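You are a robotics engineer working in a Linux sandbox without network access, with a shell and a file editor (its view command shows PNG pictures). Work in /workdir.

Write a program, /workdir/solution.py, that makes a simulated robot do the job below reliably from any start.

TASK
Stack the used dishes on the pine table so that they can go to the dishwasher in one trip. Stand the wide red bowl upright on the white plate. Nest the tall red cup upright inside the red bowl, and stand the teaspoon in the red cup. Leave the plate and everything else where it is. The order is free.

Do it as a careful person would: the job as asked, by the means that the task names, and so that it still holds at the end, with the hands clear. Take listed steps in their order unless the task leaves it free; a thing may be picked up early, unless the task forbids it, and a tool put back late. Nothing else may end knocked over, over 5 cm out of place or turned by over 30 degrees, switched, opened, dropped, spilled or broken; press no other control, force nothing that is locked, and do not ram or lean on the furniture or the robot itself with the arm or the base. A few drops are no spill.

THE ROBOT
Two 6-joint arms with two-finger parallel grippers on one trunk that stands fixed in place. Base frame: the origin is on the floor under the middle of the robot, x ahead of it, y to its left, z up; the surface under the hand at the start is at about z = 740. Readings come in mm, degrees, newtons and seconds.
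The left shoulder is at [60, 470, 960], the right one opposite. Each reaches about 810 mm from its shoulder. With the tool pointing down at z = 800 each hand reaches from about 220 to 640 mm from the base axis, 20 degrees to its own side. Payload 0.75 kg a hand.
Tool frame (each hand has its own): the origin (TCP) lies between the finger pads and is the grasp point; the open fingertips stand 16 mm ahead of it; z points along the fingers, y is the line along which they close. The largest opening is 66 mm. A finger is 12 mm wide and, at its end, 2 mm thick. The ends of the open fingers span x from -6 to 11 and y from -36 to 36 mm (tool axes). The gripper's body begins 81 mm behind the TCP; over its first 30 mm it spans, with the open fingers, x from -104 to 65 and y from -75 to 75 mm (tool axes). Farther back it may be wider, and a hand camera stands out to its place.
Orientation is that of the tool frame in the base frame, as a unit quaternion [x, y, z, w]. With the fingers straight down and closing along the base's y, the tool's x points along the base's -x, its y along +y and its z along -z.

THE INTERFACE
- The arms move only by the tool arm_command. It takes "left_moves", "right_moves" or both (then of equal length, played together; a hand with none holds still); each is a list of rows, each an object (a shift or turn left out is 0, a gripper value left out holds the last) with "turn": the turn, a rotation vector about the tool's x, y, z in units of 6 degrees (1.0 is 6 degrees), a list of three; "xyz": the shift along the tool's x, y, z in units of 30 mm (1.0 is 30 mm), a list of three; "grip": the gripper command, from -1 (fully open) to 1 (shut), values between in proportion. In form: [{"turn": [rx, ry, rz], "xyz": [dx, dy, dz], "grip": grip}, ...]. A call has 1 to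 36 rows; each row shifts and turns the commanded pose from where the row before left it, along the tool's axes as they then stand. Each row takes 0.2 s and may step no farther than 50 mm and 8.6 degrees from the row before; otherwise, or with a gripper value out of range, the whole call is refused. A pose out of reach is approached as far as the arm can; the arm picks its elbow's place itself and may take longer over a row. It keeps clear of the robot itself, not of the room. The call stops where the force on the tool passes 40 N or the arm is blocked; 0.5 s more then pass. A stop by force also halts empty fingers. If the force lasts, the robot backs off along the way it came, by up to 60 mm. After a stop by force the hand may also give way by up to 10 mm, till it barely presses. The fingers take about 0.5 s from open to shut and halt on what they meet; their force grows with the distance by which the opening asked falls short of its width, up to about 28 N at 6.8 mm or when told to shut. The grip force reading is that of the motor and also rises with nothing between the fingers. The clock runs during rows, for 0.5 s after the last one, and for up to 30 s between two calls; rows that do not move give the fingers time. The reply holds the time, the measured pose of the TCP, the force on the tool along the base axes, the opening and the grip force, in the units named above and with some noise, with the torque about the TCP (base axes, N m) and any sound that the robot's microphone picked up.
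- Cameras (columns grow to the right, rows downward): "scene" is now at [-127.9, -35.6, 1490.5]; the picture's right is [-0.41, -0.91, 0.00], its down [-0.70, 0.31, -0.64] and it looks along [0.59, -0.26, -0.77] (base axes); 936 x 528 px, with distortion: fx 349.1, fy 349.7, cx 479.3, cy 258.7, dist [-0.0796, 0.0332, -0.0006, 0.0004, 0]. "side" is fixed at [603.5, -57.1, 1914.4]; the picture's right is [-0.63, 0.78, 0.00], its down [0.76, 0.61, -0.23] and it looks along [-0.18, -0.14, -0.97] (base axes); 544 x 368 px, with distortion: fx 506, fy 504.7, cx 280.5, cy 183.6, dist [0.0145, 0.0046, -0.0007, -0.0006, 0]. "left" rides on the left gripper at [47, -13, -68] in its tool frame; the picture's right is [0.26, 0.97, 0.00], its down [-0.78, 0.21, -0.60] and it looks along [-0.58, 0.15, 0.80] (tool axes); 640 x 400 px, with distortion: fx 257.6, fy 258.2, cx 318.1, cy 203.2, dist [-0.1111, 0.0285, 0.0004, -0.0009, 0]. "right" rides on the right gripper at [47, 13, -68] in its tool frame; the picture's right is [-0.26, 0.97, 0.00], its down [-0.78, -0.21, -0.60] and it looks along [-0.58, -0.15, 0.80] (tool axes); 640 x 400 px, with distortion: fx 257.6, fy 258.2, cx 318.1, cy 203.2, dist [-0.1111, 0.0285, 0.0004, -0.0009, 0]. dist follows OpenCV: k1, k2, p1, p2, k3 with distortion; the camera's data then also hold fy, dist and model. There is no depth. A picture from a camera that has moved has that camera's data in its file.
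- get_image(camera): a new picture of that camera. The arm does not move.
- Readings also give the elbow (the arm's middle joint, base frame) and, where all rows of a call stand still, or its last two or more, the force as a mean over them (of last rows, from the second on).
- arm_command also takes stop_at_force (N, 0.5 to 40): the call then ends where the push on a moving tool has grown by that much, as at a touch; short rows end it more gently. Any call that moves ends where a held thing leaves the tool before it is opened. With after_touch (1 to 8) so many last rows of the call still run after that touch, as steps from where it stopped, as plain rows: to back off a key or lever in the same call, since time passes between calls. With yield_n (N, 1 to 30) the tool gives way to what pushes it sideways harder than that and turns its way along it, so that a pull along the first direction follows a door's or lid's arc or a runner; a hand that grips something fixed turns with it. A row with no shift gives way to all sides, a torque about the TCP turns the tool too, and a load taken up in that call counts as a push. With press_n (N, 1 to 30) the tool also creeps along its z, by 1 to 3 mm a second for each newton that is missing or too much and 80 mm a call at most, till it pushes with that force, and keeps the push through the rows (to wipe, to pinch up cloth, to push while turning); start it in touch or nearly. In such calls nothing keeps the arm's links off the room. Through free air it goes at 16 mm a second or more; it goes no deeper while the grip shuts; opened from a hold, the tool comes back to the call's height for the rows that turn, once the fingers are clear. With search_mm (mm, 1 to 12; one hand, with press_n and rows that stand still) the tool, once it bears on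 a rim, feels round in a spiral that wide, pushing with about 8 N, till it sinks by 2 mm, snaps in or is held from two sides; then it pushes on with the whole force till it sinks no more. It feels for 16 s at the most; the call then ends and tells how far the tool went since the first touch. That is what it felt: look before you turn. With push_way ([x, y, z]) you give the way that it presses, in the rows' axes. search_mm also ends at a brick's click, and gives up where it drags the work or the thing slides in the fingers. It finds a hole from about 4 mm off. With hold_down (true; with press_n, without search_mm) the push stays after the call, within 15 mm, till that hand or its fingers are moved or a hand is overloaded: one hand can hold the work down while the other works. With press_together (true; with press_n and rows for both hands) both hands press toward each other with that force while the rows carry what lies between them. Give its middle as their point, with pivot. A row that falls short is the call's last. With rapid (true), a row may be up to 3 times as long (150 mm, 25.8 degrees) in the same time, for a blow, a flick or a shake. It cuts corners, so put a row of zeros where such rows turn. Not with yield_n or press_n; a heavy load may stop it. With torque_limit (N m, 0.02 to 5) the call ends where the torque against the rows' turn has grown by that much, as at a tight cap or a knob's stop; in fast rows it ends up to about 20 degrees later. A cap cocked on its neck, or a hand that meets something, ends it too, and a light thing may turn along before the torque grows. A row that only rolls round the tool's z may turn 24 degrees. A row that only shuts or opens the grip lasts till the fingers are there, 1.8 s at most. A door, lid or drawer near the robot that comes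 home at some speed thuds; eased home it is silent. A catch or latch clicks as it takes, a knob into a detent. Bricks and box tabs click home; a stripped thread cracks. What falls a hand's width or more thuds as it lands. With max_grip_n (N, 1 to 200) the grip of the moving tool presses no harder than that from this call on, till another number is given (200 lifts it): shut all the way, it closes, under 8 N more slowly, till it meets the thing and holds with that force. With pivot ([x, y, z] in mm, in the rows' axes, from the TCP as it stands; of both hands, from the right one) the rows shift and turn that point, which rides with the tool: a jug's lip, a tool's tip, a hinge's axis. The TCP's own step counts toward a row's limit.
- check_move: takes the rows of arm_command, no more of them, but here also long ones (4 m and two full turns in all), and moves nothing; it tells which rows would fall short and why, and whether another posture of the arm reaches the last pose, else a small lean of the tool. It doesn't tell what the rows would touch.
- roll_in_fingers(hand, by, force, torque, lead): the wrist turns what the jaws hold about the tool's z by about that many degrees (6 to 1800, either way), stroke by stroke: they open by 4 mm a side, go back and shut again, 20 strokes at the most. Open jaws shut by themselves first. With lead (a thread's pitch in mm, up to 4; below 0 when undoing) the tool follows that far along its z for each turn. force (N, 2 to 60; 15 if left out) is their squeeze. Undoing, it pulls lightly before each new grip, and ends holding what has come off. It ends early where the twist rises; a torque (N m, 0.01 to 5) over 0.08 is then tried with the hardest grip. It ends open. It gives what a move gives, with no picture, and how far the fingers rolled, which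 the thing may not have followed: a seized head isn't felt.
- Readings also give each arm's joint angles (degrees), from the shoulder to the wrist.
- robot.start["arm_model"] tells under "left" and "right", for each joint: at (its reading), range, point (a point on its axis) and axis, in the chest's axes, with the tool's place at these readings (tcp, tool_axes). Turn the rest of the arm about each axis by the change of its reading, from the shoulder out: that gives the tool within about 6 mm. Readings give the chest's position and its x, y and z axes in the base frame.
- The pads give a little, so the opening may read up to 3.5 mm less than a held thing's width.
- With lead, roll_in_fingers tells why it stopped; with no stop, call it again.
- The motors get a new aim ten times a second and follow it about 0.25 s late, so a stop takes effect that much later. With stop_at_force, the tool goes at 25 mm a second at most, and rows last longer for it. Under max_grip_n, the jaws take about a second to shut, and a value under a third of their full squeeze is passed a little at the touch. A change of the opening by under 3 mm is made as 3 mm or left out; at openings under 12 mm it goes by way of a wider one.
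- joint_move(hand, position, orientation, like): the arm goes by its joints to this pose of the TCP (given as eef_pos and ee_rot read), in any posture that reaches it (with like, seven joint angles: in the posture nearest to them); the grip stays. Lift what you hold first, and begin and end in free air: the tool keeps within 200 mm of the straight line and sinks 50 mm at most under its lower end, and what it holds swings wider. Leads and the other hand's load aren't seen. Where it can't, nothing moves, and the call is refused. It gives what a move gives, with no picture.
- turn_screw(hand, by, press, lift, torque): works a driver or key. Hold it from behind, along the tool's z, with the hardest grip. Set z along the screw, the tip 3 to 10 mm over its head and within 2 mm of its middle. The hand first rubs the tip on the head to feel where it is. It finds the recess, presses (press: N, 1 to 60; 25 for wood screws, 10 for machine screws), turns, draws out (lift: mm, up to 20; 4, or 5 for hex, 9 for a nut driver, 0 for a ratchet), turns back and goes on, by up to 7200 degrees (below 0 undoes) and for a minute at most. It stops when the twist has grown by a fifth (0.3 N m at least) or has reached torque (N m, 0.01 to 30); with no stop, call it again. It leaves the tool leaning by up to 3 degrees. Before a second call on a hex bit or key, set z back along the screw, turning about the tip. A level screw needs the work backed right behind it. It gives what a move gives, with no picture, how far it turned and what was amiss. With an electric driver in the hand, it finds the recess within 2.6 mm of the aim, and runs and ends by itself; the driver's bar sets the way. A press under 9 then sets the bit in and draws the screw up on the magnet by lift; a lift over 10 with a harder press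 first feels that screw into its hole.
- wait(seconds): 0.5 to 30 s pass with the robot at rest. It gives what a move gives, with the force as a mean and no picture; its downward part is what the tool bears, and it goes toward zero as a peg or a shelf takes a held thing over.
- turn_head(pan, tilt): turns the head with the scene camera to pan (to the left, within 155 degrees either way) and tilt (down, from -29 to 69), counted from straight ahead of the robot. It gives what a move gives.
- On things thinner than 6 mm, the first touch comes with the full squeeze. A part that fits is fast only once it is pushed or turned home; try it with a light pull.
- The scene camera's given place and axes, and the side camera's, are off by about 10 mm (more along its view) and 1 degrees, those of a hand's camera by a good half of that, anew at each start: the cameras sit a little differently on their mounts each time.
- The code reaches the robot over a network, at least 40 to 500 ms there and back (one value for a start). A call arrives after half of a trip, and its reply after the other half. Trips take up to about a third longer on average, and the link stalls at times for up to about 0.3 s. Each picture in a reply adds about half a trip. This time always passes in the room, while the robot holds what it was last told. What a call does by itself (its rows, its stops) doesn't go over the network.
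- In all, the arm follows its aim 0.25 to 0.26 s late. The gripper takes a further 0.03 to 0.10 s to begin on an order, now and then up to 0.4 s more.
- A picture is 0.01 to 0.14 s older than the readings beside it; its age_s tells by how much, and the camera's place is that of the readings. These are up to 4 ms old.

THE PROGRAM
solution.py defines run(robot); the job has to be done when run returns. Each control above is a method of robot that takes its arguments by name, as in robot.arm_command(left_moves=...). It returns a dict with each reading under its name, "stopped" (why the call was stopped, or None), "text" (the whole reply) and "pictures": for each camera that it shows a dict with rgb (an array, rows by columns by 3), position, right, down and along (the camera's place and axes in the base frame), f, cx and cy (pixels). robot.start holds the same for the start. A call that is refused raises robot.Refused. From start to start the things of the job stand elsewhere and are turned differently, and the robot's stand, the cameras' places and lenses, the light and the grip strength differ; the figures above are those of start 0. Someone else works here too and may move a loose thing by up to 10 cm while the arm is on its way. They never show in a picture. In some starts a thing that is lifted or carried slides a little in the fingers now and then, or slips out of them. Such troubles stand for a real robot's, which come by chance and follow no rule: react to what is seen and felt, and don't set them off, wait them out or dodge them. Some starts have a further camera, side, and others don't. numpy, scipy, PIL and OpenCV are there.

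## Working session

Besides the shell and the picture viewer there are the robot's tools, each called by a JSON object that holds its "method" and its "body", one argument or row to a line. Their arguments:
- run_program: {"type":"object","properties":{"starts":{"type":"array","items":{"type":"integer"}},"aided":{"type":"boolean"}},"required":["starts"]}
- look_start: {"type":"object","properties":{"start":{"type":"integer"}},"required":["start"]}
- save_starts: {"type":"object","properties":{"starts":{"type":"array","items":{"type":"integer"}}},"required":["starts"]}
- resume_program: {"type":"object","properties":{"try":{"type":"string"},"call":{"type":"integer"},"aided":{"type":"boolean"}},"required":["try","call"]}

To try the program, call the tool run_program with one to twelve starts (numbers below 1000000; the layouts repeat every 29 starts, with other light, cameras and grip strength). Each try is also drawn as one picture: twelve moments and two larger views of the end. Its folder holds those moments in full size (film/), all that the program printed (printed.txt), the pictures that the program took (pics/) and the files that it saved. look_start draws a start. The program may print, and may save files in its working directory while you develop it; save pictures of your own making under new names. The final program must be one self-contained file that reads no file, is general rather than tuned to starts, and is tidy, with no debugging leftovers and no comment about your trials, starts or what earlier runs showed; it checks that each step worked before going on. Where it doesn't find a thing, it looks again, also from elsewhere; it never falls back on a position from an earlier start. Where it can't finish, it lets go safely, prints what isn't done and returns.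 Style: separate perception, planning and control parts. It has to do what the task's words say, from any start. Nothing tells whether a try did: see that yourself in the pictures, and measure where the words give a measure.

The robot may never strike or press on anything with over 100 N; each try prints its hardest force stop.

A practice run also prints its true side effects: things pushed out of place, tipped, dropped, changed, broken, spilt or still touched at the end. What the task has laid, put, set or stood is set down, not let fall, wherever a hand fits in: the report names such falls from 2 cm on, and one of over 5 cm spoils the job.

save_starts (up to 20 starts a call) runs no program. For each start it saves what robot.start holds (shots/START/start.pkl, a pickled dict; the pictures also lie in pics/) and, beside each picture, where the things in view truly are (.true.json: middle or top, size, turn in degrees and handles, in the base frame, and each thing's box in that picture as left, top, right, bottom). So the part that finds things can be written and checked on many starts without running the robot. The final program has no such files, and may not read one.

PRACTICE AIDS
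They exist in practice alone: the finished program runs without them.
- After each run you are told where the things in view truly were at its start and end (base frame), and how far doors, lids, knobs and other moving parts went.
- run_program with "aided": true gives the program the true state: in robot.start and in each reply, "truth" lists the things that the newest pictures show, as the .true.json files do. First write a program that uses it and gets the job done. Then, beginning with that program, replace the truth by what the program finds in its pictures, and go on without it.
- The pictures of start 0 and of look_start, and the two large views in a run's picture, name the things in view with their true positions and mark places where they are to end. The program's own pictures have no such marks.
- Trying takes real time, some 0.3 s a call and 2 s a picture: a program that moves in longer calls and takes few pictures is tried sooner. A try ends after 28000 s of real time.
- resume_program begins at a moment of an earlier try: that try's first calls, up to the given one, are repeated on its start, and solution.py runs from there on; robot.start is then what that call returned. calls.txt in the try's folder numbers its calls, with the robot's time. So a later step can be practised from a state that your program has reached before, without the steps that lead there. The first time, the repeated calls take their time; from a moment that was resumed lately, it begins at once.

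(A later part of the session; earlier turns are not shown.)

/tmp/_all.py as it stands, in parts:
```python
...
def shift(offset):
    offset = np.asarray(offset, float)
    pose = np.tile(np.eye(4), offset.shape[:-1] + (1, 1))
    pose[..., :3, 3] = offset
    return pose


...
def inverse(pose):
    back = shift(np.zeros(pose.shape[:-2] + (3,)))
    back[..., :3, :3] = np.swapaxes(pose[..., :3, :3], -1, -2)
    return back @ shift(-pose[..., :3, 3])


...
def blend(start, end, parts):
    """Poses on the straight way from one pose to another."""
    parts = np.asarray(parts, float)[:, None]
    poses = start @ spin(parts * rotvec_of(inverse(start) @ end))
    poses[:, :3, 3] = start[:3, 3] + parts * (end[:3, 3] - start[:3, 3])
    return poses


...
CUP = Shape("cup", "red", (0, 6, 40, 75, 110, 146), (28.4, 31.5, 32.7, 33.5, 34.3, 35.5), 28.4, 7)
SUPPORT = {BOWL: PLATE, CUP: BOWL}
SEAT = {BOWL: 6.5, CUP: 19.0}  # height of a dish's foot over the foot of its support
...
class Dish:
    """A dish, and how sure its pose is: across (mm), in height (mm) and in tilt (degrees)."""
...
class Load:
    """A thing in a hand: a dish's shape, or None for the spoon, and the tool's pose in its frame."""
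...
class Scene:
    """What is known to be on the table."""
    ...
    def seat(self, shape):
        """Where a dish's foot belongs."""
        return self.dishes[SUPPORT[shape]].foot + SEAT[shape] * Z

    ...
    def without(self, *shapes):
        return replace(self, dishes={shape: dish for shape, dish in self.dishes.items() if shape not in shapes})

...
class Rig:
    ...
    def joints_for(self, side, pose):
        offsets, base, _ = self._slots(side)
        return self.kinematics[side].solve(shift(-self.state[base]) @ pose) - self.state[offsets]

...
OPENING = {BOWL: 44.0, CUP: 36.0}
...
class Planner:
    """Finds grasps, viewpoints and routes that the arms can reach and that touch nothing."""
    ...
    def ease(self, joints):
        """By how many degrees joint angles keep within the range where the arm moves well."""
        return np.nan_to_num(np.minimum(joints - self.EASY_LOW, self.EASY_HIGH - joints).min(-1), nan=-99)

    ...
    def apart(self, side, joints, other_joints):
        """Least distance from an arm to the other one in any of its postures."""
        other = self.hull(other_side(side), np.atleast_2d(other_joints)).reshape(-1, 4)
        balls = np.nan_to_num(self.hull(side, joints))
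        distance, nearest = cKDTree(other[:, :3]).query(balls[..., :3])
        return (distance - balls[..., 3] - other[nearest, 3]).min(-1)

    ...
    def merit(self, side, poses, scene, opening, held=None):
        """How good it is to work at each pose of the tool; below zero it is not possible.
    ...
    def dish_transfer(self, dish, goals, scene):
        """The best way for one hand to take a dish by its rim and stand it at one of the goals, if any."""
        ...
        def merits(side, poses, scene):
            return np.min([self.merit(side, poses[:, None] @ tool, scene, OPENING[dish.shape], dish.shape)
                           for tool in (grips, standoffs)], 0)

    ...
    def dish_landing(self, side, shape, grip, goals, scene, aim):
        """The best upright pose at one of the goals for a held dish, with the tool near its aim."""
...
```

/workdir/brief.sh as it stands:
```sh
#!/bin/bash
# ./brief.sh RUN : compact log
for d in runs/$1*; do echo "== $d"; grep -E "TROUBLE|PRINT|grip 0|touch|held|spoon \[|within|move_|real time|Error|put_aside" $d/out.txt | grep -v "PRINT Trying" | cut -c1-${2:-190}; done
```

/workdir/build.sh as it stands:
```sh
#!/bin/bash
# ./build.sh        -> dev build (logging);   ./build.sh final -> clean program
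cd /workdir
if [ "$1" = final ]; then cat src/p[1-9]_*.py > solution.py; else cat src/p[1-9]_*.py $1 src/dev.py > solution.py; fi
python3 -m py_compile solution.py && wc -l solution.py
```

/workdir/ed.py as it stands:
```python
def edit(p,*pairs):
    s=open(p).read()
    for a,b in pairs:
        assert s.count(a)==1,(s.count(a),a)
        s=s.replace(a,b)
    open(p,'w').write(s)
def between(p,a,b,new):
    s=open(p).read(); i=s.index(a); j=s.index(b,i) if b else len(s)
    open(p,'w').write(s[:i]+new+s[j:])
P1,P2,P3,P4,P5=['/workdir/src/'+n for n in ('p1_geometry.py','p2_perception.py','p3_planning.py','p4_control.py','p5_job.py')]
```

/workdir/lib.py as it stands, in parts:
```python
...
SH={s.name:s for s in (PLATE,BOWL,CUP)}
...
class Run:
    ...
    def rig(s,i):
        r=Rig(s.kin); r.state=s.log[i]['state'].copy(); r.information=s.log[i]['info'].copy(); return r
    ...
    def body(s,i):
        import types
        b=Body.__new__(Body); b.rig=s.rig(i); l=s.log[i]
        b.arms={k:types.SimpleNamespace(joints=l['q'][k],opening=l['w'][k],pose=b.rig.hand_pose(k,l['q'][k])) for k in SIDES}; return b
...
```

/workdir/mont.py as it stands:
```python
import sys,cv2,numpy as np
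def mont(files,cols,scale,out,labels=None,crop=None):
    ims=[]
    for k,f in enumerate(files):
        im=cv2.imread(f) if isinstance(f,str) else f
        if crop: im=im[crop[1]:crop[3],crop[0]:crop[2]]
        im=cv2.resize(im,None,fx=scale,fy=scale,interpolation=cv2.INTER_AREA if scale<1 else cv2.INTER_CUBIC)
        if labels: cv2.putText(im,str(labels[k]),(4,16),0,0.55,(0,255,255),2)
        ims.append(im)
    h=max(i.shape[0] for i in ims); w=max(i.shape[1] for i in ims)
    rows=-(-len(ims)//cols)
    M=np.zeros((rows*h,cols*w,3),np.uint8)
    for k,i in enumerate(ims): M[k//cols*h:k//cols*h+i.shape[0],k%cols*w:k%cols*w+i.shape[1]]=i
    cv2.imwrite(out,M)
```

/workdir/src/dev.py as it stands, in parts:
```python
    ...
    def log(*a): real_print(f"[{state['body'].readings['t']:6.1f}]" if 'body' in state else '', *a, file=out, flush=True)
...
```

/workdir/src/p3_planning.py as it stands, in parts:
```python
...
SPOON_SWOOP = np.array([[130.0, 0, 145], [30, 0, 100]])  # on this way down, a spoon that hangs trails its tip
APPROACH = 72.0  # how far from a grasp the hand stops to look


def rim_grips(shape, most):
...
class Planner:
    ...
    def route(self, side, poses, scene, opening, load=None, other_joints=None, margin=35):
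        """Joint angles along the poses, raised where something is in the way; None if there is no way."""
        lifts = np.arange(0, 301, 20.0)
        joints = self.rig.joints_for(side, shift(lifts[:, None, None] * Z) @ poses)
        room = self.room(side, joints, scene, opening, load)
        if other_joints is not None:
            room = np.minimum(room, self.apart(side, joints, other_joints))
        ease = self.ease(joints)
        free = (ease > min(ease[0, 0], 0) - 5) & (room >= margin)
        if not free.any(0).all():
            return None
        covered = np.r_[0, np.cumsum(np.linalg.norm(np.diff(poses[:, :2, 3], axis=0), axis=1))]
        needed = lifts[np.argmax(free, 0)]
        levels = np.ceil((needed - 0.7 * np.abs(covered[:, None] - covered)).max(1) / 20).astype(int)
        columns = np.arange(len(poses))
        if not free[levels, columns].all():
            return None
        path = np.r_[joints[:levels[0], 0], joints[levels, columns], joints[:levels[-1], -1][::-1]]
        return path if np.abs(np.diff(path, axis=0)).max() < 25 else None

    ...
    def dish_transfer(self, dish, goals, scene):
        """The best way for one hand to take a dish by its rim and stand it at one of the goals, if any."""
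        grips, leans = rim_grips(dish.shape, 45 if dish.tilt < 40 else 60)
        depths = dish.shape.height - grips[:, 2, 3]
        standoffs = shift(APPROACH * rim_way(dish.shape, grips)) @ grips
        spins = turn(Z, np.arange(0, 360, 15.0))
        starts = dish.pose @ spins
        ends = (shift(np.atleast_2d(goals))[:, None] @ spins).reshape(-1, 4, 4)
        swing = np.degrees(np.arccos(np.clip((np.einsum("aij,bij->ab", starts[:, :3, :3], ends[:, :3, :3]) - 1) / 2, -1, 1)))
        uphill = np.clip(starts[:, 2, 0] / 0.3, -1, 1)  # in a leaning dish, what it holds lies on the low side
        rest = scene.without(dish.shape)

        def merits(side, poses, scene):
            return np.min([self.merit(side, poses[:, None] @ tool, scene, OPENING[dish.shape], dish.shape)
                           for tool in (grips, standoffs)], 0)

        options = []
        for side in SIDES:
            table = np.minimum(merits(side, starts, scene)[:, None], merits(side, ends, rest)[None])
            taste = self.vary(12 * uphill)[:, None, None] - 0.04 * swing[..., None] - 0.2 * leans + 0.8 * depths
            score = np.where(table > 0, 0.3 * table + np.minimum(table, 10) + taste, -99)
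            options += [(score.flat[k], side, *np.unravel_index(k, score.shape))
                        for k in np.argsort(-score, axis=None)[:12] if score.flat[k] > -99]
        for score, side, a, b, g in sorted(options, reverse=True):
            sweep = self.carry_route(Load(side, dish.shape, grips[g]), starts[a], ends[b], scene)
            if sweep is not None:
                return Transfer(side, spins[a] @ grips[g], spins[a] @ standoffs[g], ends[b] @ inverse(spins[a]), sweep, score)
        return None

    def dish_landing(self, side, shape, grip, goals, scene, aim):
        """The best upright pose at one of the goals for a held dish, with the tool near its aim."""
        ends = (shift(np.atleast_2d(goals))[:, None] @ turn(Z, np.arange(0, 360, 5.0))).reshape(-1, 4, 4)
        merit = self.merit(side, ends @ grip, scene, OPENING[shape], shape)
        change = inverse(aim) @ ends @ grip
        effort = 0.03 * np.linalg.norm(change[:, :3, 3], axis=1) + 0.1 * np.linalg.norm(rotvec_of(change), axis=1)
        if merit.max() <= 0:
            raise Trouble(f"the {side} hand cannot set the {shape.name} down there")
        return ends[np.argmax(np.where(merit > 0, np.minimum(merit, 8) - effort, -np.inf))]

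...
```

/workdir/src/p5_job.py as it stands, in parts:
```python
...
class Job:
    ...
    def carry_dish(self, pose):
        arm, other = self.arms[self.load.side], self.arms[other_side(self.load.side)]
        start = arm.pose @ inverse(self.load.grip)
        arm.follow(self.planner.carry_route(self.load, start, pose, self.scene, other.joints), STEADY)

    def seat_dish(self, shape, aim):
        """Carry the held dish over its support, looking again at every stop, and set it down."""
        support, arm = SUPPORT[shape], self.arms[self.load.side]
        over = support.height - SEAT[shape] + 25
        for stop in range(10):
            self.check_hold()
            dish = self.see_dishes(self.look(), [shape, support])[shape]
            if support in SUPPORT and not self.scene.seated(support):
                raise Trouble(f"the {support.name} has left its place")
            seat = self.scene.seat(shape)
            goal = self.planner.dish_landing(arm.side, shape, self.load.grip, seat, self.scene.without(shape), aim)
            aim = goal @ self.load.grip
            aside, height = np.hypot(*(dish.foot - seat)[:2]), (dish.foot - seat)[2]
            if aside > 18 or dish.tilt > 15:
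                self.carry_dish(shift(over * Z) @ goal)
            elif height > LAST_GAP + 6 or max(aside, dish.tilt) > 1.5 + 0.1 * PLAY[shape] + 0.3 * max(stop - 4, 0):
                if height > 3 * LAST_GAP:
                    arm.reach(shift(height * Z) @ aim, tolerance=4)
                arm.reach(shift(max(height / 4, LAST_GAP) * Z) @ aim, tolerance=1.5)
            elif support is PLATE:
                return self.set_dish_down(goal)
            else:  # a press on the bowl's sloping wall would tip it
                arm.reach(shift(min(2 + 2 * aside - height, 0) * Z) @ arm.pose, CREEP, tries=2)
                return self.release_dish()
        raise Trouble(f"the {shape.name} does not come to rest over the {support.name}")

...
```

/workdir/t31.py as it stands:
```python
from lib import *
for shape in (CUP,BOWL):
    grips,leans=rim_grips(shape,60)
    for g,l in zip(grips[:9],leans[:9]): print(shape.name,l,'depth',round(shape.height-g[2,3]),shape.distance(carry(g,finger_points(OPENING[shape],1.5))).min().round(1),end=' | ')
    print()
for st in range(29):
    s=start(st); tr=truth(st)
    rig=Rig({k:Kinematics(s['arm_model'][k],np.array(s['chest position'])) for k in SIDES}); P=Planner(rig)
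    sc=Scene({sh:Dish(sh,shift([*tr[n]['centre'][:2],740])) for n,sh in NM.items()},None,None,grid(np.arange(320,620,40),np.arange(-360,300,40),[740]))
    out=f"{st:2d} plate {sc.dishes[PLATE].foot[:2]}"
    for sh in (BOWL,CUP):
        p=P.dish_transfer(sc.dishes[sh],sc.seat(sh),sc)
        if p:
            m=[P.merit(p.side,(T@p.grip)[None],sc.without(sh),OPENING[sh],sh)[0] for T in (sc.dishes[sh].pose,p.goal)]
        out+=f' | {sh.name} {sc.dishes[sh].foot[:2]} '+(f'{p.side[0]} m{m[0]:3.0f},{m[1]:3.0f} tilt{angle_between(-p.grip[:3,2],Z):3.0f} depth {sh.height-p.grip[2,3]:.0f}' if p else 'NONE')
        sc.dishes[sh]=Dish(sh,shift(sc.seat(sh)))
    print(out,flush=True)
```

```bash
cd /workdir; sed -n '/take_dish bowl/,/move_dish cup/p' runs/022_start100/out.txt | cut -c1-230; ./brief.sh 022_start101
```

```text
[  37.3] take_dish bowl
[  40.6]       r pace36 at [ 581.5 -237.6  885.7] off [-4.  -2.8 10. ] 0.6deg F [-16.8, -6.7, 0.9] w 66.1
[  40.6]    fit ['s10', 'r11'] -  | plate [472.6   4.1 740.2] t0.3 144/151 | bowl [ 721.  -247.2  740. ] t0.0 29/135 | cup [ 354.3 -188.   740.3] t0.2 158/160
[  40.6]    fit ['s10', 'r11'] -  | plate [472.7   4.1 740.3] t0.3 144/151 | cup [ 354.4 -188.1  740.3] t0.2 158/160 | bowl [ 668.7 -204.4  739.5] t0.2 104/215
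[  40.6]    fit ['s10', 'r11'] -  | plate [472.    2.9 740.3] t0.3 143/150 | cup [ 353.4 -189.1  740.2] t0.2 158/160 | bowl [ 750.7 -170.5  755.5] t66.9 56/156
[  40.6]    fit ['s10', 'r11'] -  | plate [472.4   3.5 740.3] t0.3 147/154 | cup [ 354.  -188.5  740.3] t0.2 158/160 | bowl [ 777.2 -179.6  748.4] t71.1 63/133
[  40.6]    fit ['s10', 'r11'] -  | plate [472.6   4.3 740.3] t0.3 144/151 | cup [ 354.3 -187.9  740.3] t0.2 158/160 | bowl [ 732.7 -242.4  721.7] t9.0 35/138
[  40.6]    fit ['s10', 'r11'] -  | plate [472.1   3.6 740.2] t0.3 145/152 | cup [ 353.5 -188.4  740.3] t0.2 158/160 | bowl [ 717.2 -256.5  731. ] t70.3 51/147
[  40.6] TROUBLE the bowl is not in sight
[  40.6] PRINT Trying again: the bowl is not in sight
[  40.6] withdraw
[  46.3]       r pace36 at [ 324.3 -436.3 1087.5] off [ 5.9 -1.1  0.4] 0.8deg F [12.7, 0.1, 6.6] w 66.1
[  49.1]       l pace36 at [ 321.5  429.  1091.6] off [ 2.   1.6 -0.7] 1.6deg F [11.7, 1.2, 5.4] w 66.1
[  49.1] survey
[  49.1] other_views
[  49.1]    fit ['s12', 'l13', 'r14'] L  | plate [473.6   4.5 740.2] t0.3 201/236 | bowl [ 710.5 -266.6  740. ] t0.0 328/336 | cup [ 354.6 -187.9  740.2] t0.2 418/425
[  49.1] move_dish bowl
[  49.1] watch
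[  54.6]       l pace36 at [508.5 208.  936.4] off [-3.1  2.2  8.9] 0.7deg F [-16.4, 4.7, 0.5] w 66.1
[  54.6] take_dish bowl
[  57.9]       r pace36 at [ 621.7 -283.8  882.7] off [-2.8 -0.8  6.4] 0.6deg F [-18.6, -6.5, 0.8] w 66.1
[  57.9]    fit ['s15', 'r16'] L  | plate [471.7   3.7 740.2] t0.3 128/129 | bowl [ 708.3 -267.5  740.1] t0.1 215/233 | cup [ 353.1 -188.2  740.2] t0.2 138/140
[  60.6]    right grip 44.0 -> 44.0 0.1 [ 623.7 -281.1  883.8] F [-18.8, -6.4, 0.4]
[  61.5]       r pace10 at [ 624.2 -280.9  884.4] off [2.  3.  8.1] 0.5deg F [3.0, 1.8, 3.1] w 44.0
[  62.5]       r pace10 at [ 622.  -281.9  877.8] off [-0.2  2.   1.5] 0.6deg F [7.2, 3.6, 4.1] w 44.0
[  64.8]       r pace10 at [ 650.6 -277.   812.6] off [-5.3  0.5 -0.4] 0.5deg F [-20.0, -5.7, 3.7] w 44.0
[  65.7]       r pace10 at [ 656.8 -277.9  814.5] off [ 1.  -0.4  1.4] 0.2deg F [-23.6, -6.3, 1.7] w 44.0
[  65.7]    fit ['s17', 'r18'] L  | plate [471.8   3.8 740.1] t0.3 112/112 | bowl [ 708.2 -267.4  740.1] t0.1 160/183 | cup [ 353.6 -188.3  740.2] t0.2 139/140
[  68.8]    right grip 0 -> 2.0 33.2 [ 657.6 -277.5  813.4] F [-20.1, -5.9, 2.0]
[  70.1]       r pace10 at [ 654.4 -279.5  813.9] off [ -3.2  -2.  -19.5] 1.7deg F [-10.5, -2.5, -5.5] w 2.0
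[  71.3]       r pace10 at [ 657.2 -280.   822. ] off [ -0.4  -2.5 -11.4] 1.1deg F [16.4, 4.2, -7.0] w 2.0
[  72.3]       r pace10 at [ 658.7 -278.1  832.8] off [ 1.2 -0.6 -0.6] 0.3deg F [24.1, 6.9, -6.5] w 2.0
[  72.3] seat_dish bowl
[  72.3]    fit ['s19', 'l20', 'r21'] L  | bowl [ 717.4 -268.7  765. ] t4.0 224/238 | plate [471.    3.3 740.3] t0.3 170/179 | cup [ 352.3 -188.6  740.1] t0.2 275/279
[  72.3] carry_dish
[  79.1]       r pace20 at [421.1  -3.7 881.7] off [ 5.8  0.6 24.9] 2.5deg F [-11.5, -20.7, -1.2] w 2.0
[  79.1]    fit ['s22', 'l23', 'r24'] L  | bowl [476.5   5.8 805.7] t1.5 167/218 | plate [472.2   3.6 740.5] t0.2 148/149 | cup [ 353.5 -188.3  740. ] t0.2 198/203
[  82.7]       r pace10 at [419.7  -5.7 883.3] off [ 1.5 -1.5  0.8] 0.5deg F [0.1, -1.9, -8.4] w 2.0
[  84.5]       r pace10 at [423.4   1.8 869.8] off [ 5.2  6.  31.4] 3.1deg F [1.9, 5.3, 6.0] w 2.0
[  85.8]       r pace10 at [419.   -3.2 844.9] off [0.8 1.  6.5] 1.0deg F [2.5, 5.2, 4.7] w 2.0
[  86.7]       r pace10 at [417.1  -6.5 834.8] off [-1.  -2.3 -3.6] 0.4deg F [-9.8, -14.9, 1.3] w 2.0
[  87.7]       r pace10 at [418.1  -5.6 837.1] off [-0.  -1.4 -1.3] 0.7deg F [-11.5, -20.3, 1.5] w 2.0
[  88.6]       r pace10 at [418.7  -2.9 837.1] off [ 0.5  1.3 -1.3] 0.3deg F [0.5, 1.5, 2.2] w 2.0
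[  88.6]    fit ['s25', 'l26', 'r27'] L  | bowl [473.2   4.8 760. ] t0.2 172/222 | plate [472.3   3.5 740.6] t0.2 122/122 | cup [ 353.5 -188.2  739.8] t0.2 186/187
[  88.6] set_dish_down
[  93.1]    touch [419.9  -0.3 823.3] [-3.9, -4.9, 8.7] tips 807.7
[  93.1]    fit ['s28', 'l29', 'r30'] L  | bowl [475.2   8.6 747.3] t1.2 178/215 | plate [472.3   3.6 740.7] t0.2 115/115 | cup [ 354.1 -188.3  739.7] t0.3 164/170
[  93.1] release_dish
[  96.2]    right grip 44.0 -> 44.2 0.1 [418.5  -1.4 816.8] F [-2.2, -3.9, 4.1]
[  97.1]       r pace10 at [418.   -0.4 818.2] off [ -0.5   1.  -10.6] 0.6deg F [-11.2, -18.1, 1.5] w 44.2
[  98.1]       r pace10 at [417.6  -1.4 818.3] off [ -0.9  -0.  -10.5] 0.6deg F [1.8, 2.0, -1.6] w 44.2
[  99.0]       r pace10 at [417.4  -3.9 818. ] off [ -1.1  -2.5 -10.8] 1.2deg F [5.2, 7.6, -7.7] w 44.2
[  99.9]       r pace10 at [417.9  -2.9 823.9] off [-0.6 -1.5 -4.9] 0.8deg F [7.4, 10.5, -6.8] w 44.2
[ 102.1]       r pace10 at [385.6  -6.6 878.5] off [ 1.4  0.1 -1.5] 0.5deg F [11.6, 19.3, -4.0] w 44.2
[ 102.1] withdraw
[ 106.2]       r pace36 at [ 319.  -433.3 1080.9] off [ 2.4  1.5 -6.8] 0.4deg F [12.6, 0.9, 5.3] w 44.2
[ 108.3]    right grip 66.0 -> 66.1 0.0 [ 315.4 -435.5 1081.9] F [-2.3, 0.0, -9.4]
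[ 111.1]       l pace36 at [ 322.4  425.8 1091. ] off [ 3.2 -1.3 -1. ] 1.4deg F [12.0, -0.1, 4.7] w 66.1
[ 111.1] survey
[ 111.1] other_views
[ 111.1]    fit ['s31', 'l32', 'r33'] L  | plate [471.9   4.3 740.5] t0.2 159/180 | bowl [475.7   9.4 746.6] t0.1 382/401 | cup [ 353.2 -188.2  739.8] t0.3 419/424
[ 111.1] move_dish cup
== runs/022_start101
[  28.7] move_dish bowl
[  44.0]    left grip 0 -> 2.2 32.9 [627.9 191.9 811. ] F [-13.2, 5.2, 3.3]
[  63.4]    touch [311.5 100.5 823.4] [1.0, 0.6, 9.1] tips 807.3
[  78.5] move_dish cup
[  93.8]    right grip 0 -> 3.4 32.5 [ 559.8 -228.9  862.5] F [-4.7, -2.9, 5.3]
[ 136.5]    spoon ['s45', 'l46', 'r47'] 0.98 [397.5 340.5 747. ] yaw -80 z 742
[ 136.5] move_spoon
[ 144.5]    spoon ['l48'] 0.70 [396.8 341.2 747. ] yaw -82 z 742
[ 144.5]    spoon ['l48'] 0.48 [393.  363.2 747. ] yaw 102 z 742
[ 147.8]    spoon ['l49'] 0.54 [397.3 342.7 747. ] yaw -80 z 742
[ 153.4]    touch [386.7 395.1 758.4] [-6.1, 0.1, 16.7] tips 740.7
[ 155.3]    left grip 0 -> 8.1 32.5 [386.8 394.8 758.7] F [2.5, -0.2, 2.7]
[ 167.7]    held ['s50', 'r52'] 0.47 [339.3  29.7 998.6] yaw 143 z 930 change [0.  5.5 0.5] hold [19.3  0.   4.2]
[ 171.4]    held ['s53', 'r55'] 0.56 [ 339.4   31.3 1013.3] yaw 136 z 945 change [0. 5. 0.] hold [22.3 -1.   4.7]
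[ 206.3]    within ['l60'] 0.43 off axis 9
[ 206.3] PRINT Done: the bowl is on the plate, the cup in the bowl and the spoon in the cup.
[ 206.3] real time 244 pictures 61
```

View /workdir/runs/022_start100/film.png

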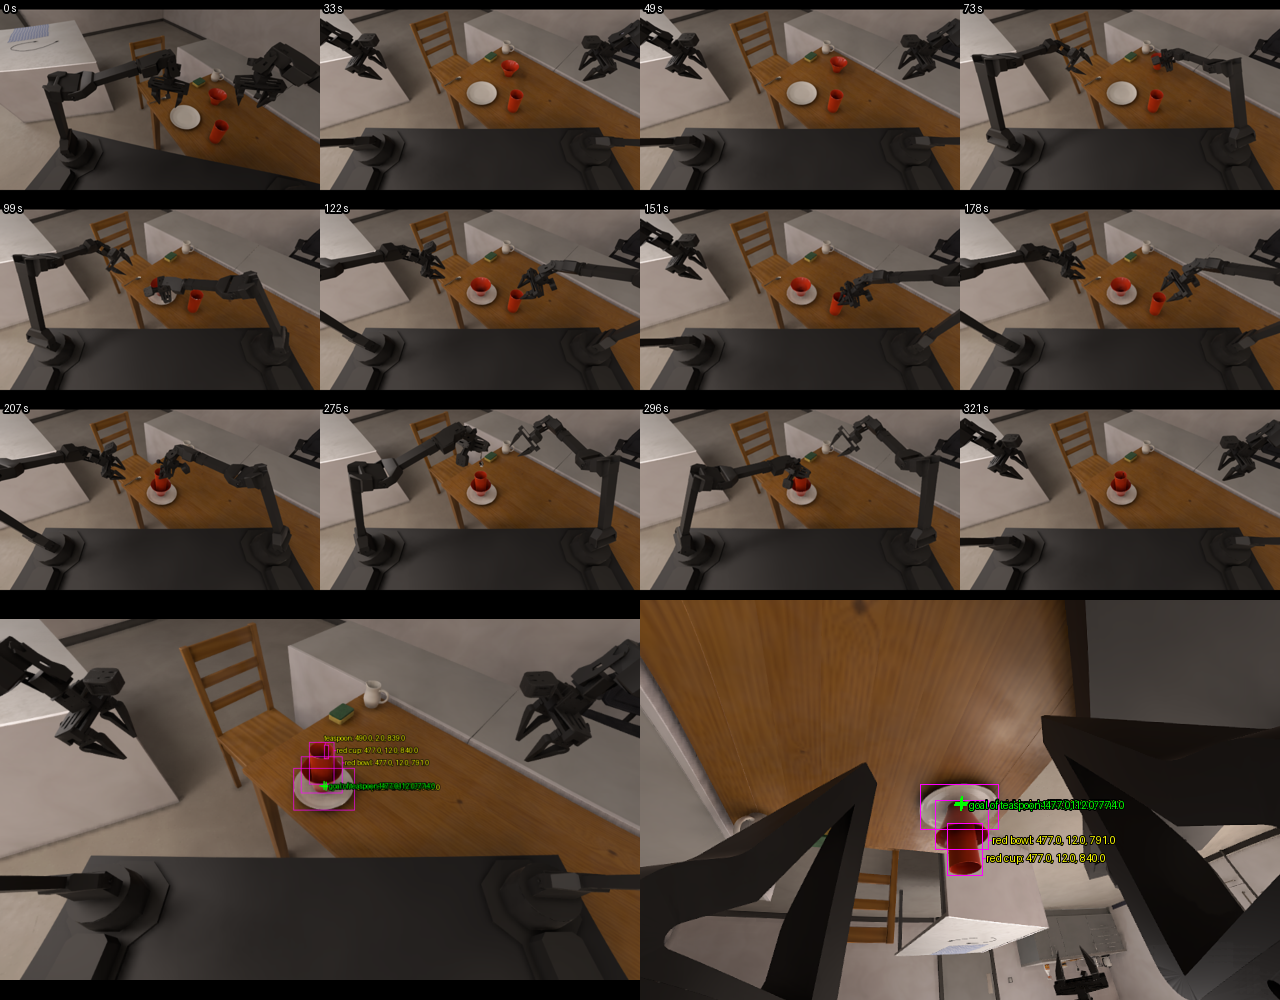

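```bash
cd /workdir; sed -n '/move_dish cup/,/locate_spoon/p' runs/022_start100/out.txt | cut -c1-200 | head -70
```

```text
[ 111.1] move_dish cup
[ 111.1] watch
[ 116.1]       l pace36 at [416.3 204.9 998.1] off [ 0.3  2.4 13.1] 1.6deg F [0.5, 1.6, 5.2] w 66.1
[ 116.1] take_dish cup
[ 121.9]       r pace36 at [ 317.9 -192.7  952.8] off [ 1.  -1.7  5.1] 1.0deg F [2.5, 0.1, 6.2] w 66.1
[ 121.9]    fit ['s34', 'r35'] L  | plate [471.2   3.6 740.5] t0.2 83/87 | bowl [476.9   9.2 744.2] t0.1 141/147 | cup [ 352.9 -188.2  739.8] t0.2 238/241
[ 124.7]    right grip 36.0 -> 36.1 0.1 [ 317.8 -192.6  951.2] F [-2.7, -2.6, 1.4]
[ 125.6]       r pace10 at [ 317.4 -192.4  951.1] off [ 1.  -1.3  3.3] 0.4deg F [-1.5, -3.3, 1.7] w 36.1
[ 128.2]       r pace10 at [ 319.7 -190.7  880.1] off [0.9 0.5 4.3] 0.9deg F [4.0, 0.5, 6.3] w 36.1
[ 129.1]       r pace10 at [ 318.6 -192.   876.4] off [-0.2 -0.8  0.6] 0.3deg F [1.2, -2.5, 4.8] w 36.1
[ 129.1]    fit ['s36', 'r37'] L  | plate [471.    3.8 740.6] t0.2 66/69 | bowl [477.7   9.3 743.2] t0.2 141/149 | cup [ 352.2 -187.7  739.9] t0.2 187/190
[ 131.7]    right grip 0 -> 6.2 33.2 [ 318.4 -192.3  875.5] F [-1.7, -2.4, 5.9]
[ 133.1]       r pace10 at [ 312.8 -197.1  879.1] off [ -5.6  -4.8 -16.4] 2.6deg F [-1.9, 0.6, -10.8] w 5.9
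[ 134.2]       r pace10 at [ 317.7 -194.   893.1] off [-0.7 -1.8 -2.4] 0.8deg F [-1.0, -0.7, -11.4] w 5.9
[ 134.2] seat_dish cup
[ 134.2]    fit ['s38', 'l39', 'r40'] L  | cup [ 354.3 -189.6  760.8] t4.3 290/292 | plate [471.    3.7 740.6] t0.2 112/114 | bowl [474.9   8.7 746.3] t0.2 270/278
[ 134.2] carry_dish
[ 134.2] TROUBLE the right arm has no free way
[ 134.2] PRINT Trying again: the right arm has no free way
[ 134.2] withdraw
[ 134.2] put_aside
[ 138.6]       l pace36 at [ 318.3  427.2 1086.7] off [-0.5  0.2 -5.4] 1.5deg F [3.0, -0.8, -6.6] w 66.1
[ 138.6] stand_dish
[ 138.6]    fit ['s41', 'l42', 'r43'] L  | cup [ 355.  -188.2  763. ] t4.4 298/306 | plate [471.3   3.5 740.6] t0.2 136/139 | bowl [474.5   8.6 747.2] t0.1 269/276
[ 138.6] carry_dish
[ 142.1]       r pace20 at [ 302.  -200.5  902. ] off [ 0.7 -0.8 -1.5] 0.4deg F [-0.1, -0.4, -11.5] w 5.9
[ 143.0]       r pace10 at [ 301.3 -200.3  902.4] off [-0.  -0.6 -1.1] 0.4deg F [2.1, 0.9, -8.2] w 5.6
[ 143.0]    fit ['s44', 'l45', 'r46'] L  | cup [ 328.8 -200.8  768.8] t0.4 298/306 | plate [471.    3.6 740.7] t0.3 135/138 | bowl [474.3   8.8 747.2] t0.1 268/274
[ 146.6]       r pace10 at [ 305.3 -195.9  897.8] off [ 3.6  4.7 14.4] 1.6deg F [1.7, 1.6, 6.8] w 5.6
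[ 147.7]       r pace10 at [ 302.2 -199.8  886.5] off [0.5 0.8 3.1] 0.9deg F [2.1, 3.2, 6.6] w 5.6
[ 148.7]       r pace10 at [ 302.4 -201.2  883. ] off [ 0.6 -0.6 -0.4] 0.3deg F [-0.2, 0.6, 4.2] w 5.6
[ 148.7] set_dish_down
[ 151.0]    touch [ 302.9 -199.5  875.5] [2.5, 1.6, 11.7] tips 860.6
[ 151.0]    fit ['s47', 'l48', 'r49'] L  | cup [ 332.  -198.5  741.6] t0.4 303/306 | plate [471.2   3.4 740.7] t0.3 134/137 | bowl [474.6   8.5 747.1] t0.0 270/278
[ 151.0] release_dish
[ 154.2]    right grip 36.0 -> 35.6 0.1 [ 302.9 -200.7  873.9] F [-0.2, -0.2, 4.6]
[ 155.4]       r pace10 at [ 298.4 -204.5  872.9] off [ -4.6  -3.8 -13.1] 2.2deg F [-1.5, -1.2, -10.5] w 35.6
[ 156.6]       r pace10 at [ 301.4 -202.   881.9] off [-1.5 -1.3 -4. ] 0.6deg F [-1.4, 0.1, -10.4] w 35.6
[ 158.8]       r pace10 at [ 299.7 -201.2  943.2] off [-0.6 -0.5 -2.7] 0.4deg F [-1.3, 1.2, -10.5] w 35.6
[ 164.6]       r pace36 at [ 315.9 -435.4 1080.3] off [-0.4  0.3 -6.6] 1.6deg F [0.6, 0.5, -9.3] w 35.6
[ 166.8]    right grip 66.0 -> 65.5 0.1 [ 315.8 -435.8 1081.7] F [9.1, 0.4, 2.6]
[ 166.8] survey
[ 166.8] other_views
[ 166.8]    fit ['s50', 'l51', 'r52'] L  | plate [472.    3.2 740.8] t0.3 165/183 | bowl [475.7   8.1 747.2] t0.1 382/397 | cup [ 333.4 -198.5  741.3] t0.3 416/422
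[ 166.8] move_dish cup
[ 166.8] watch
[ 172.0]       l pace36 at [415.  202.9 997.6] off [-1.   1.7 12.1] 1.8deg F [0.7, 0.5, 6.0] w 66.1
[ 172.0] take_dish cup
[ 177.6]       r pace36 at [ 301.3 -213.6  953.9] off [ 2.3 -1.   4.8] 0.8deg F [3.0, -1.0, 7.5] w 65.5
[ 177.6]    fit ['s53', 'r54'] L  | plate [471.3   3.3 740.9] t0.3 88/92 | bowl [476.8   8.5 744.9] t0.1 140/148 | cup [ 332.4 -198.1  741.2] t0.2 253/253
[ 180.3]    right grip 36.0 -> 35.6 0.1 [ 300.7 -213.5  952.6] F [-2.3, -2.0, 2.7]
[ 181.2]       r pace10 at [ 299.8 -212.7  952.6] off [ 1.8 -0.9  3.6] 0.5deg F [0.3, -0.8, 4.8] w 35.6
[ 182.2]       r pace10 at [ 298.1 -211.9  950. ] off [ 0.1 -0.2  1. ] 0.4deg F [3.6, -0.7, 6.4] w 35.6
[ 184.6]       r pace10 at [ 299.8 -210.4  878.8] off [-0.5  0.3  1.8] 0.3deg F [3.4, 0.6, 6.2] w 35.6
[ 184.6]    fit ['s55', 'r56'] L  | plate [470.8   3.2 740.9] t0.3 74/77 | bowl [477.2   8.8 744. ] t0.1 144/149 | cup [ 332.2 -198.   741.2] t0.2 197/200
[ 187.1]    right grip 0 -> 5.9 33.0 [ 299.1 -209.4  878. ] F [1.9, 0.8, 8.0]
[ 188.5]       r pace10 at [ 293.3 -212.3  885. ] off [ -5.7  -2.9 -13. ] 2.0deg F [-0.3, -2.3, -11.6] w 5.9
[ 189.6]       r pace10 at [ 297.3 -209.6  895.6] off [-1.8 -0.2 -2.4] 0.8deg F [-2.1, 0.8, -10.3] w 5.9
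[ 189.6] seat_dish cup
[ 189.6]    fit ['s57', 'l58', 'r59'] L  | cup [ 331.5 -196.5  760.2] t3.1 281/283 | plate [471.1   3.3 740.9] t0.3 117/120 | bowl [475.1   8.5 746.7] t0.2 269/278
[ 189.6] carry_dish
[ 196.2]       r pace20 at [ 446.     6.  1011.3] off [ 0.5 -1.8 13.5] 0.9deg F [4.6, 3.1, 6.9] w 5.3
[ 196.2]    fit ['s60', 'l61', 'r62'] L  | cup [472.8  17.9 872.4] t5.0 266/266 | plate [471.8   2.3 740.9] t0.2 108/113 | bowl [475.7   7.4 746.6] t0.3 231/243
[ 199.5]       r pace10 at [ 446.1    4.6 1019.1] off [ 0.1 -2.   8. ] 0.8deg F [-23.0, -23.2, -12.5] w 5.3
[ 200.4]       r pace10 at [ 446.1    6.2 1013.8] off [ 0.  -0.4  2.7] 0.4deg F [-24.0, -25.6, -11.5] w 5.3
[ 203.0]       r pace10 at [445.4   7.3 921. ] off [ -0.6   0.7 -10. ] 1.1deg F [17.9, 16.9, 2.3] w 5.3
[ 204.1]       r pace10 at [446.5   6.5 920.2] off [  0.5   0.  -10.8] 1.1deg F [20.6, 20.1, -1.0] w 5.3
[ 205.0]       r pace10 at [445.1   6.6 927.7] off [-0.9  0.1 -3.4] 0.4deg F [21.9, 23.1, 1.4] w 5.3
[ 206.0]       r pace10 at [445.    6.8 928.8] off [-1.   0.2 -2.2] 0.2deg F [22.6, 23.7, 0.1] w 5.3
[ 206.9]       r pace10 at [444.7   6.2 929.6] off [-1.3 -0.4 -1.4] 0.2deg F [0.7, 2.1, -8.8] w 5.3
```

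```bash
cd /workdir; cat > t32.py <<'E'
from lib import *
r=Run('022_start100'); i=38; b=r.body(i); arm=b.arms['right']; P=Planner(b.rig)
sc=Scene({SH[n]:Dish(SH[n],T) for n,T in r.log[i]['dishes']})
grip=inverse(sc.dishes[CUP].pose)@arm.pose; load=Load('right',CUP,grip)
sc0=Scene({SH[n]:Dish(SH[n],T) for n,T in r.log[31]['dishes']})
plan=P.dish_transfer(sc0.dishes[CUP],sc0.seat(CUP),sc0)
goal=P.dish_landing('right',CUP,grip,sc.seat(CUP),sc.without(CUP),plan.goal@plan.grip)
end=shift((89-19+25)*Z)@goal
poses=blend(sc.dishes[CUP].pose,end,np.linspace(0,1,31))@grip
lifts=np.arange(0,301,20.)
J=b.rig.joints_for('right',shift(lifts[:,None,None]*Z)@poses)
room=P.room('right',J,sc.without(CUP),0,load); ap=P.apart('right',J,b.arms['left'].joints); ease=P.ease(J)
np.set_printoptions(precision=0)
print(room[:9]);print(ap[:9]);print(ease[:9]); print(J[0,::3]); print(J[5,::3])
E
python3 t32.py
```

```text
[[ 22.  25.  28.  32.  35.  39.  42.  45.  46.  43.  41.  41.  43.  38.  30.  23.  18.  15.   6.  -0.   1.  -1.   0.   5.   7.  10.  13.  19.  26.  33.  41.]
 [ 42.  45.  48.  52.  55.  59.  62.  63.  61.  60.  60.  55.  49.  43.  34.  24.  16.  10.   8.  11.  14.  17.  20.  24.  27.  30.  33.  38.  43.  49.  56.]
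 [ 62.  65.  68.  72.  75.  79.  81.  79.  78.  70.  62.  55.  48.  41.  35.  30.  27.  26.  28.  31.  34.  37.  40.  43.  47.  50.  53.  57.  62.  68. -86.]
 [ 82.  85.  88.  92.  95.  99.  94.  86.  79.  73.  66.  60.  55.  51.  47.  45.  44.  45.  48.  51.  54.  57.  60.  63.  67.  70.  73.  77.  82.  87. -86.]
 [102. 105. 108. 112. 111. 104.  98.  91.  86.  80.  75.  71.  68.  65.  63.  63.  63.  65.  68.  71.  74.  77.  80.  83.  87.  90.  93.  97. 101. -86. -86.]
 [122. 125. 128. 123. 117. 111. 105. 100.  96.  92.  88.  85.  83.  82.  81.  82.  83.  85.  88.  91.  94.  97. 100. 103. 107. 110. 113. -86. -86. -86. -86.]
 [141. 142. 136. 131. 126. 121. 116. 112. 109. 106. 103. 101. 100. 100. 100. 101. 103. 105. 108. 111. 114. 117. 120. 123. 127. 130. -86. -86. -86. -86. -86.]
 [149. 151. 146. 141. 137. 133. 129. 126. 123. 121. 120. 119. 118. 118. 119. 120. 122. 125. 128. 131. 134. 137. 140. 143. 147. -86. -86. -86. -86. -86. -86.]
 [159. 161. 157. 153. 150. 146. 144. 141. 139. 138. 137. 137. 137. 137. 138. 140. 142. 145. 148. 151. 154. 157. 160. 163. -86. -86. -86. -86. -86. -86. -86.]]
[[351. 344. 337. 329. 322. 315. 308. 301. 294. 287. 280. 274. 267. 261. 254. 248. 242. 236. 229. 223. 217. 210. 203. 196. 189. 182. 176. 169. 163. 157. 151.]
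 [351. 344. 337. 330. 323. 316. 309. 302. 295. 289. 282. 276. 270. 263. 256. 249. 242. 236. 229. 222. 216. 209. 202. 195. 188. 182. 176. 169. 164. 158. 152.]
 [352. 345. 338. 331. 324. 318. 311. 304. 297. 290. 283. 276. 269. 262. 255. 248. 241. 235. 228. 222. 215. 209. 202. 196. 190. 183. 177. 172. 166. 161. 160.]
 [352. 345. 338. 330. 323. 316. 309. 302. 295. 289. 282. 275. 268. 262. 255. 248. 242. 235. 229. 223. 217. 211. 204. 198. 192. 186. 181. 176. 170. 165. 160.]
 [351. 344. 336. 329. 322. 316. 309. 302. 295. 289. 282. 276. 269. 262. 256. 250. 243. 237. 231. 226. 220. 214. 208. 202. 197. 191. 185. 178. 172. 161. 160.]
 [350. 343. 336. 329. 323. 316. 309. 303. 296. 290. 284. 277. 271. 265. 259. 252. 246. 241. 235. 229. 224. 218. 212. 206. 199. 193. 187. 163. 162. 161. 160.]
 [351. 344. 337. 331. 324. 317. 311. 305. 299. 292. 286. 280. 274. 268. 262. 256. 251. 245. 240. 233. 227. 221. 215. 209. 203. 197. 164. 163. 162. 161. 160.]
 [352. 346. 339. 333. 326. 320. 314. 308. 302. 296. 290. 284. 279. 273. 267. 261. 255. 249. 242. 236. 230. 222. 215. 209. 202. 166. 164. 163. 162. 161. 160.]
 [355. 349. 342. 336. 330. 324. 318. 312. 306. 301. 295. 290. 284. 278. 271. 265. 256. 249. 242. 235. 228. 221. 214. 208. 167. 166. 164. 163. 162. 161. 160.]]
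[[ 23.  25.  27.  29.  30.  31.  32.  33.  34.  35.  36.  38.  39.  40.  41.  42.  44.  44.  43.  41.  40.  38.  37.  34.  30.  27.  23.  18.  13.   8.   1.]
 [ 25.  27.  29.  31.  33.  35.  35.  36.  37.  38.  40.  41.  42.  43.  44.  45.  46.  45.  44.  42.  41.  38.  35.  31.  27.  23.  19.  14.   9.   2.  -6.]
 [ 27.  29.  31.  33.  35.  37.  39.  40.  41.  42.  43.  44.  45.  46.  47.  48.  47.  46.  45.  41.  38.  35.  32.  28.  24.  20.  15.   9.   3.  -5. -99.]
 [ 29.  31.  33.  35.  37.  39.  42.  43.  44.  45.  46.  47.  48.  48.  47.  46.  45.  44.  42.  38.  35.  32.  28.  24.  20.  15.  10.   3.  -5. -20. -99.]
 [ 31.  33.  35.  37.  40.  42.  44.  46.  47.  48.  48.  48.  47.  46.  45.  44.  43.  41.  38.  35.  32.  28.  24.  20.  15.  10.   3.  -5. -21. -99. -99.]
 [ 34.  36.  38.  40.  42.  44.  47.  49.  48.  48.  47.  46.  45.  44.  43.  43.  41.  38.  35.  31.  27.  24.  19.  15.   9.   3.  -5. -99. -99. -99. -99.]
 [ 37.  39.  41.  43.  45.  47.  48.  47.  47.  46.  45.  44.  43.  43.  42.  40.  37.  34.  31.  27.  23.  19.  14.   8.   2.  -7. -99. -99. -99. -99. -99.]
 [ 40.  42.  44.  46.  48.  47.  47.  46.  45.  44.  43.  43.  42.  41.  40.  36.  33.  30.  26.  22.  17.  13.   7.   0.  -9. -99. -99. -99. -99. -99. -99.]
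 [ 43.  45.  47.  47.  46.  46.  45.  44.  43.  43.  42.  41.  40.  39.  35.  32.  28.  25.  21.  16.  11.   5.  -2. -13. -99. -99. -99. -99. -99. -99. -99.]]
[[ 34.   3. 127.  42.  37.  97.]
 [ 36.   5. 121.  39.  40. 102.]
 [ 37.   8. 114.  36.  42. 106.]
 [ 38.  11. 108.  34.  45. 110.]
 [ 39.  14. 101.  32.  49. 114.]
 [ 40.  18.  93.  30.  52. 117.]
 [ 41.  21.  85.  29.  56. 120.]
 [ 42.  26.  77.  28.  61. 123.]
 [ 42.  30.  66.  27.  66. 126.]
 [ 43.  36.  54.  26.  72. 129.]
 [ 43.  45.  37.  25.  80. 132.]]
[[ 34.  -7. 116.  31.  54. 112.]
 [ 36.  -3. 110.  30.  56. 115.]
 [ 37.   0. 103.  29.  59. 118.]
 [ 38.   4.  96.  28.  61. 120.]
 [ 39.   9.  88.  27.  65. 123.]
 [ 40.  13.  80.  26.  68. 125.]
 [ 41.  18.  71.  26.  73. 128.]
 [ 42.  24.  60.  25.  78. 130.]
 [ 42.  32.  45.  25.  84. 133.]
 [ 43.  nan  nan  25.  73. 129.]
 [ 43.  nan  nan  25.  73. 129.]]
```

```bash
cd /workdir; python3 - <<'E'
from ed import *
edit(P3,('''        columns = np.arange(len(poses))
        if not free''','''        levels, columns = np.minimum(levels, (free * np.arange(len(lifts))[:, None]).max(0)), np.arange(len(poses))
        if not free'''),
('''APPROACH = 72.0  # how far from a grasp the hand stops to look
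''','''APPROACH = 72.0  # how far from a grasp the hand stops to look
HOVER = {shape: support.height - SEAT[shape] + 25 for shape, support in SUPPORT.items()}  # over its seat, a dish is clear
'''),
('''        def merits(side, poses, scene):
            return np.min([self.merit(side, poses[:, None] @ tool, scene, OPENING[dish.shape], dish.shape)
                           for tool in (grips, standoffs)], 0)
''','''        def merits(side, poses, scene, *tools):
            return np.min([self.merit(side, poses[:, None] @ tool, scene, OPENING[dish.shape], dish.shape)
                           for tool in (grips, standoffs, *tools)], 0)
'''),
('''merits(side, ends, rest)[None])''','''
                               merits(side, ends, rest, shift(HOVER[dish.shape] * Z) @ grips)[None])'''),
('''        merit = self.merit(side, ends @ grip, scene, OPENING[shape], shape)
''','''        merit = np.minimum(self.merit(side, ends @ grip, scene, OPENING[shape], shape),
                           self.ease(self.rig.joints_for(side, shift(HOVER[shape] * Z) @ ends @ grip)) + 4)
'''))
s=open(P3).read().replace('scene)[:, None], \n','scene)[:, None],\n'); open(P3,'w').write(s)
edit(P5,('''        over = support.height - SEAT[shape] + 25
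''',''),('self.carry_dish(shift(over * Z) @ goal)','self.carry_dish(shift(HOVER[shape] * Z) @ goal)'))
E
python3 t31.py | awk 'NR>2' | grep -v "tilt  2 depth 22"; python3 t32.py | tail -24 | head -2
```

```text
 1 plate [328.  75.] | bowl [632. 217.] l m 24, 25 tilt 28 depth 16 | cup [ 478. -157.] r m 25, 22 tilt 15 depth 19
 4 plate [ 331. -159.] | bowl [489. 107.] l m 16, 16 tilt 28 depth 16 | cup [ 629. -206.] r m 15, 25 tilt 15 depth 19
13 plate [473.   6.] | bowl [ 663. -194.] r m 20, 24 tilt 28 depth 16 | cup [ 354. -186.] r m 24, 24 tilt 30 depth 10
14 plate [321.  52.] | bowl [651. 154.] l m 17, 19 tilt 28 depth 16 | cup [ 577. -198.] r m 22, 25 tilt 15 depth 19
15 plate [ 335. -316.] | bowl [ 620. -105.] r m 19, 22 tilt 28 depth 16 | cup [ 652. -294.] r m 18, 13 tilt 15 depth 19
16 plate [390.  18.] | bowl [566. 231.] l m 25, 25 tilt 28 depth 16 | cup [ 587. -166.] r m 20, 25 tilt 15 depth 19
17 plate [ 324. -196.] | bowl [548.  65.] l m 16,  8 tilt 28 depth 16 | cup [ 611. -190.] r m 18, 25 tilt 15 depth 19
20 plate [370.  48.] | bowl [571.  42.] l m 18, 15 tilt 28 depth 16 | cup [ 497. -130.] r m 25, 21 tilt 15 depth 19
26 plate [429. -20.] | bowl [ 694. -168.] r m 10, 25 tilt 28 depth 16 | cup [ 558. -289.] r m 25, 25 tilt 15 depth 19
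28 plate [312.  38.] | bowl [617. 172.] l m 20, 18 tilt 28 depth 16 | cup [541. -93.] r m 20, 25 tilt 15 depth 19
 [ 40.  42.  44.  46.  46.  44.  43.  42.  40.  39.  38.  36.  35.  34.  32.  31.  30.  29.  27.  25.  21.  16.  12.   6.  -1. -11. -99. -99. -99. -99. -99.]
 [ 43.  45.  47.  45.  44.  43.  41.  40.  39.  37.  36.  35.  34.  32.  31.  30.  29.  27.  23.  19.  15.  10.   4.  -3. -16. -99. -99. -99. -99. -99. -99.]]
```

```bash
cd /workdir; ./build.sh; cp -r src src_bak_022
```

```text
2012 solution.py
```

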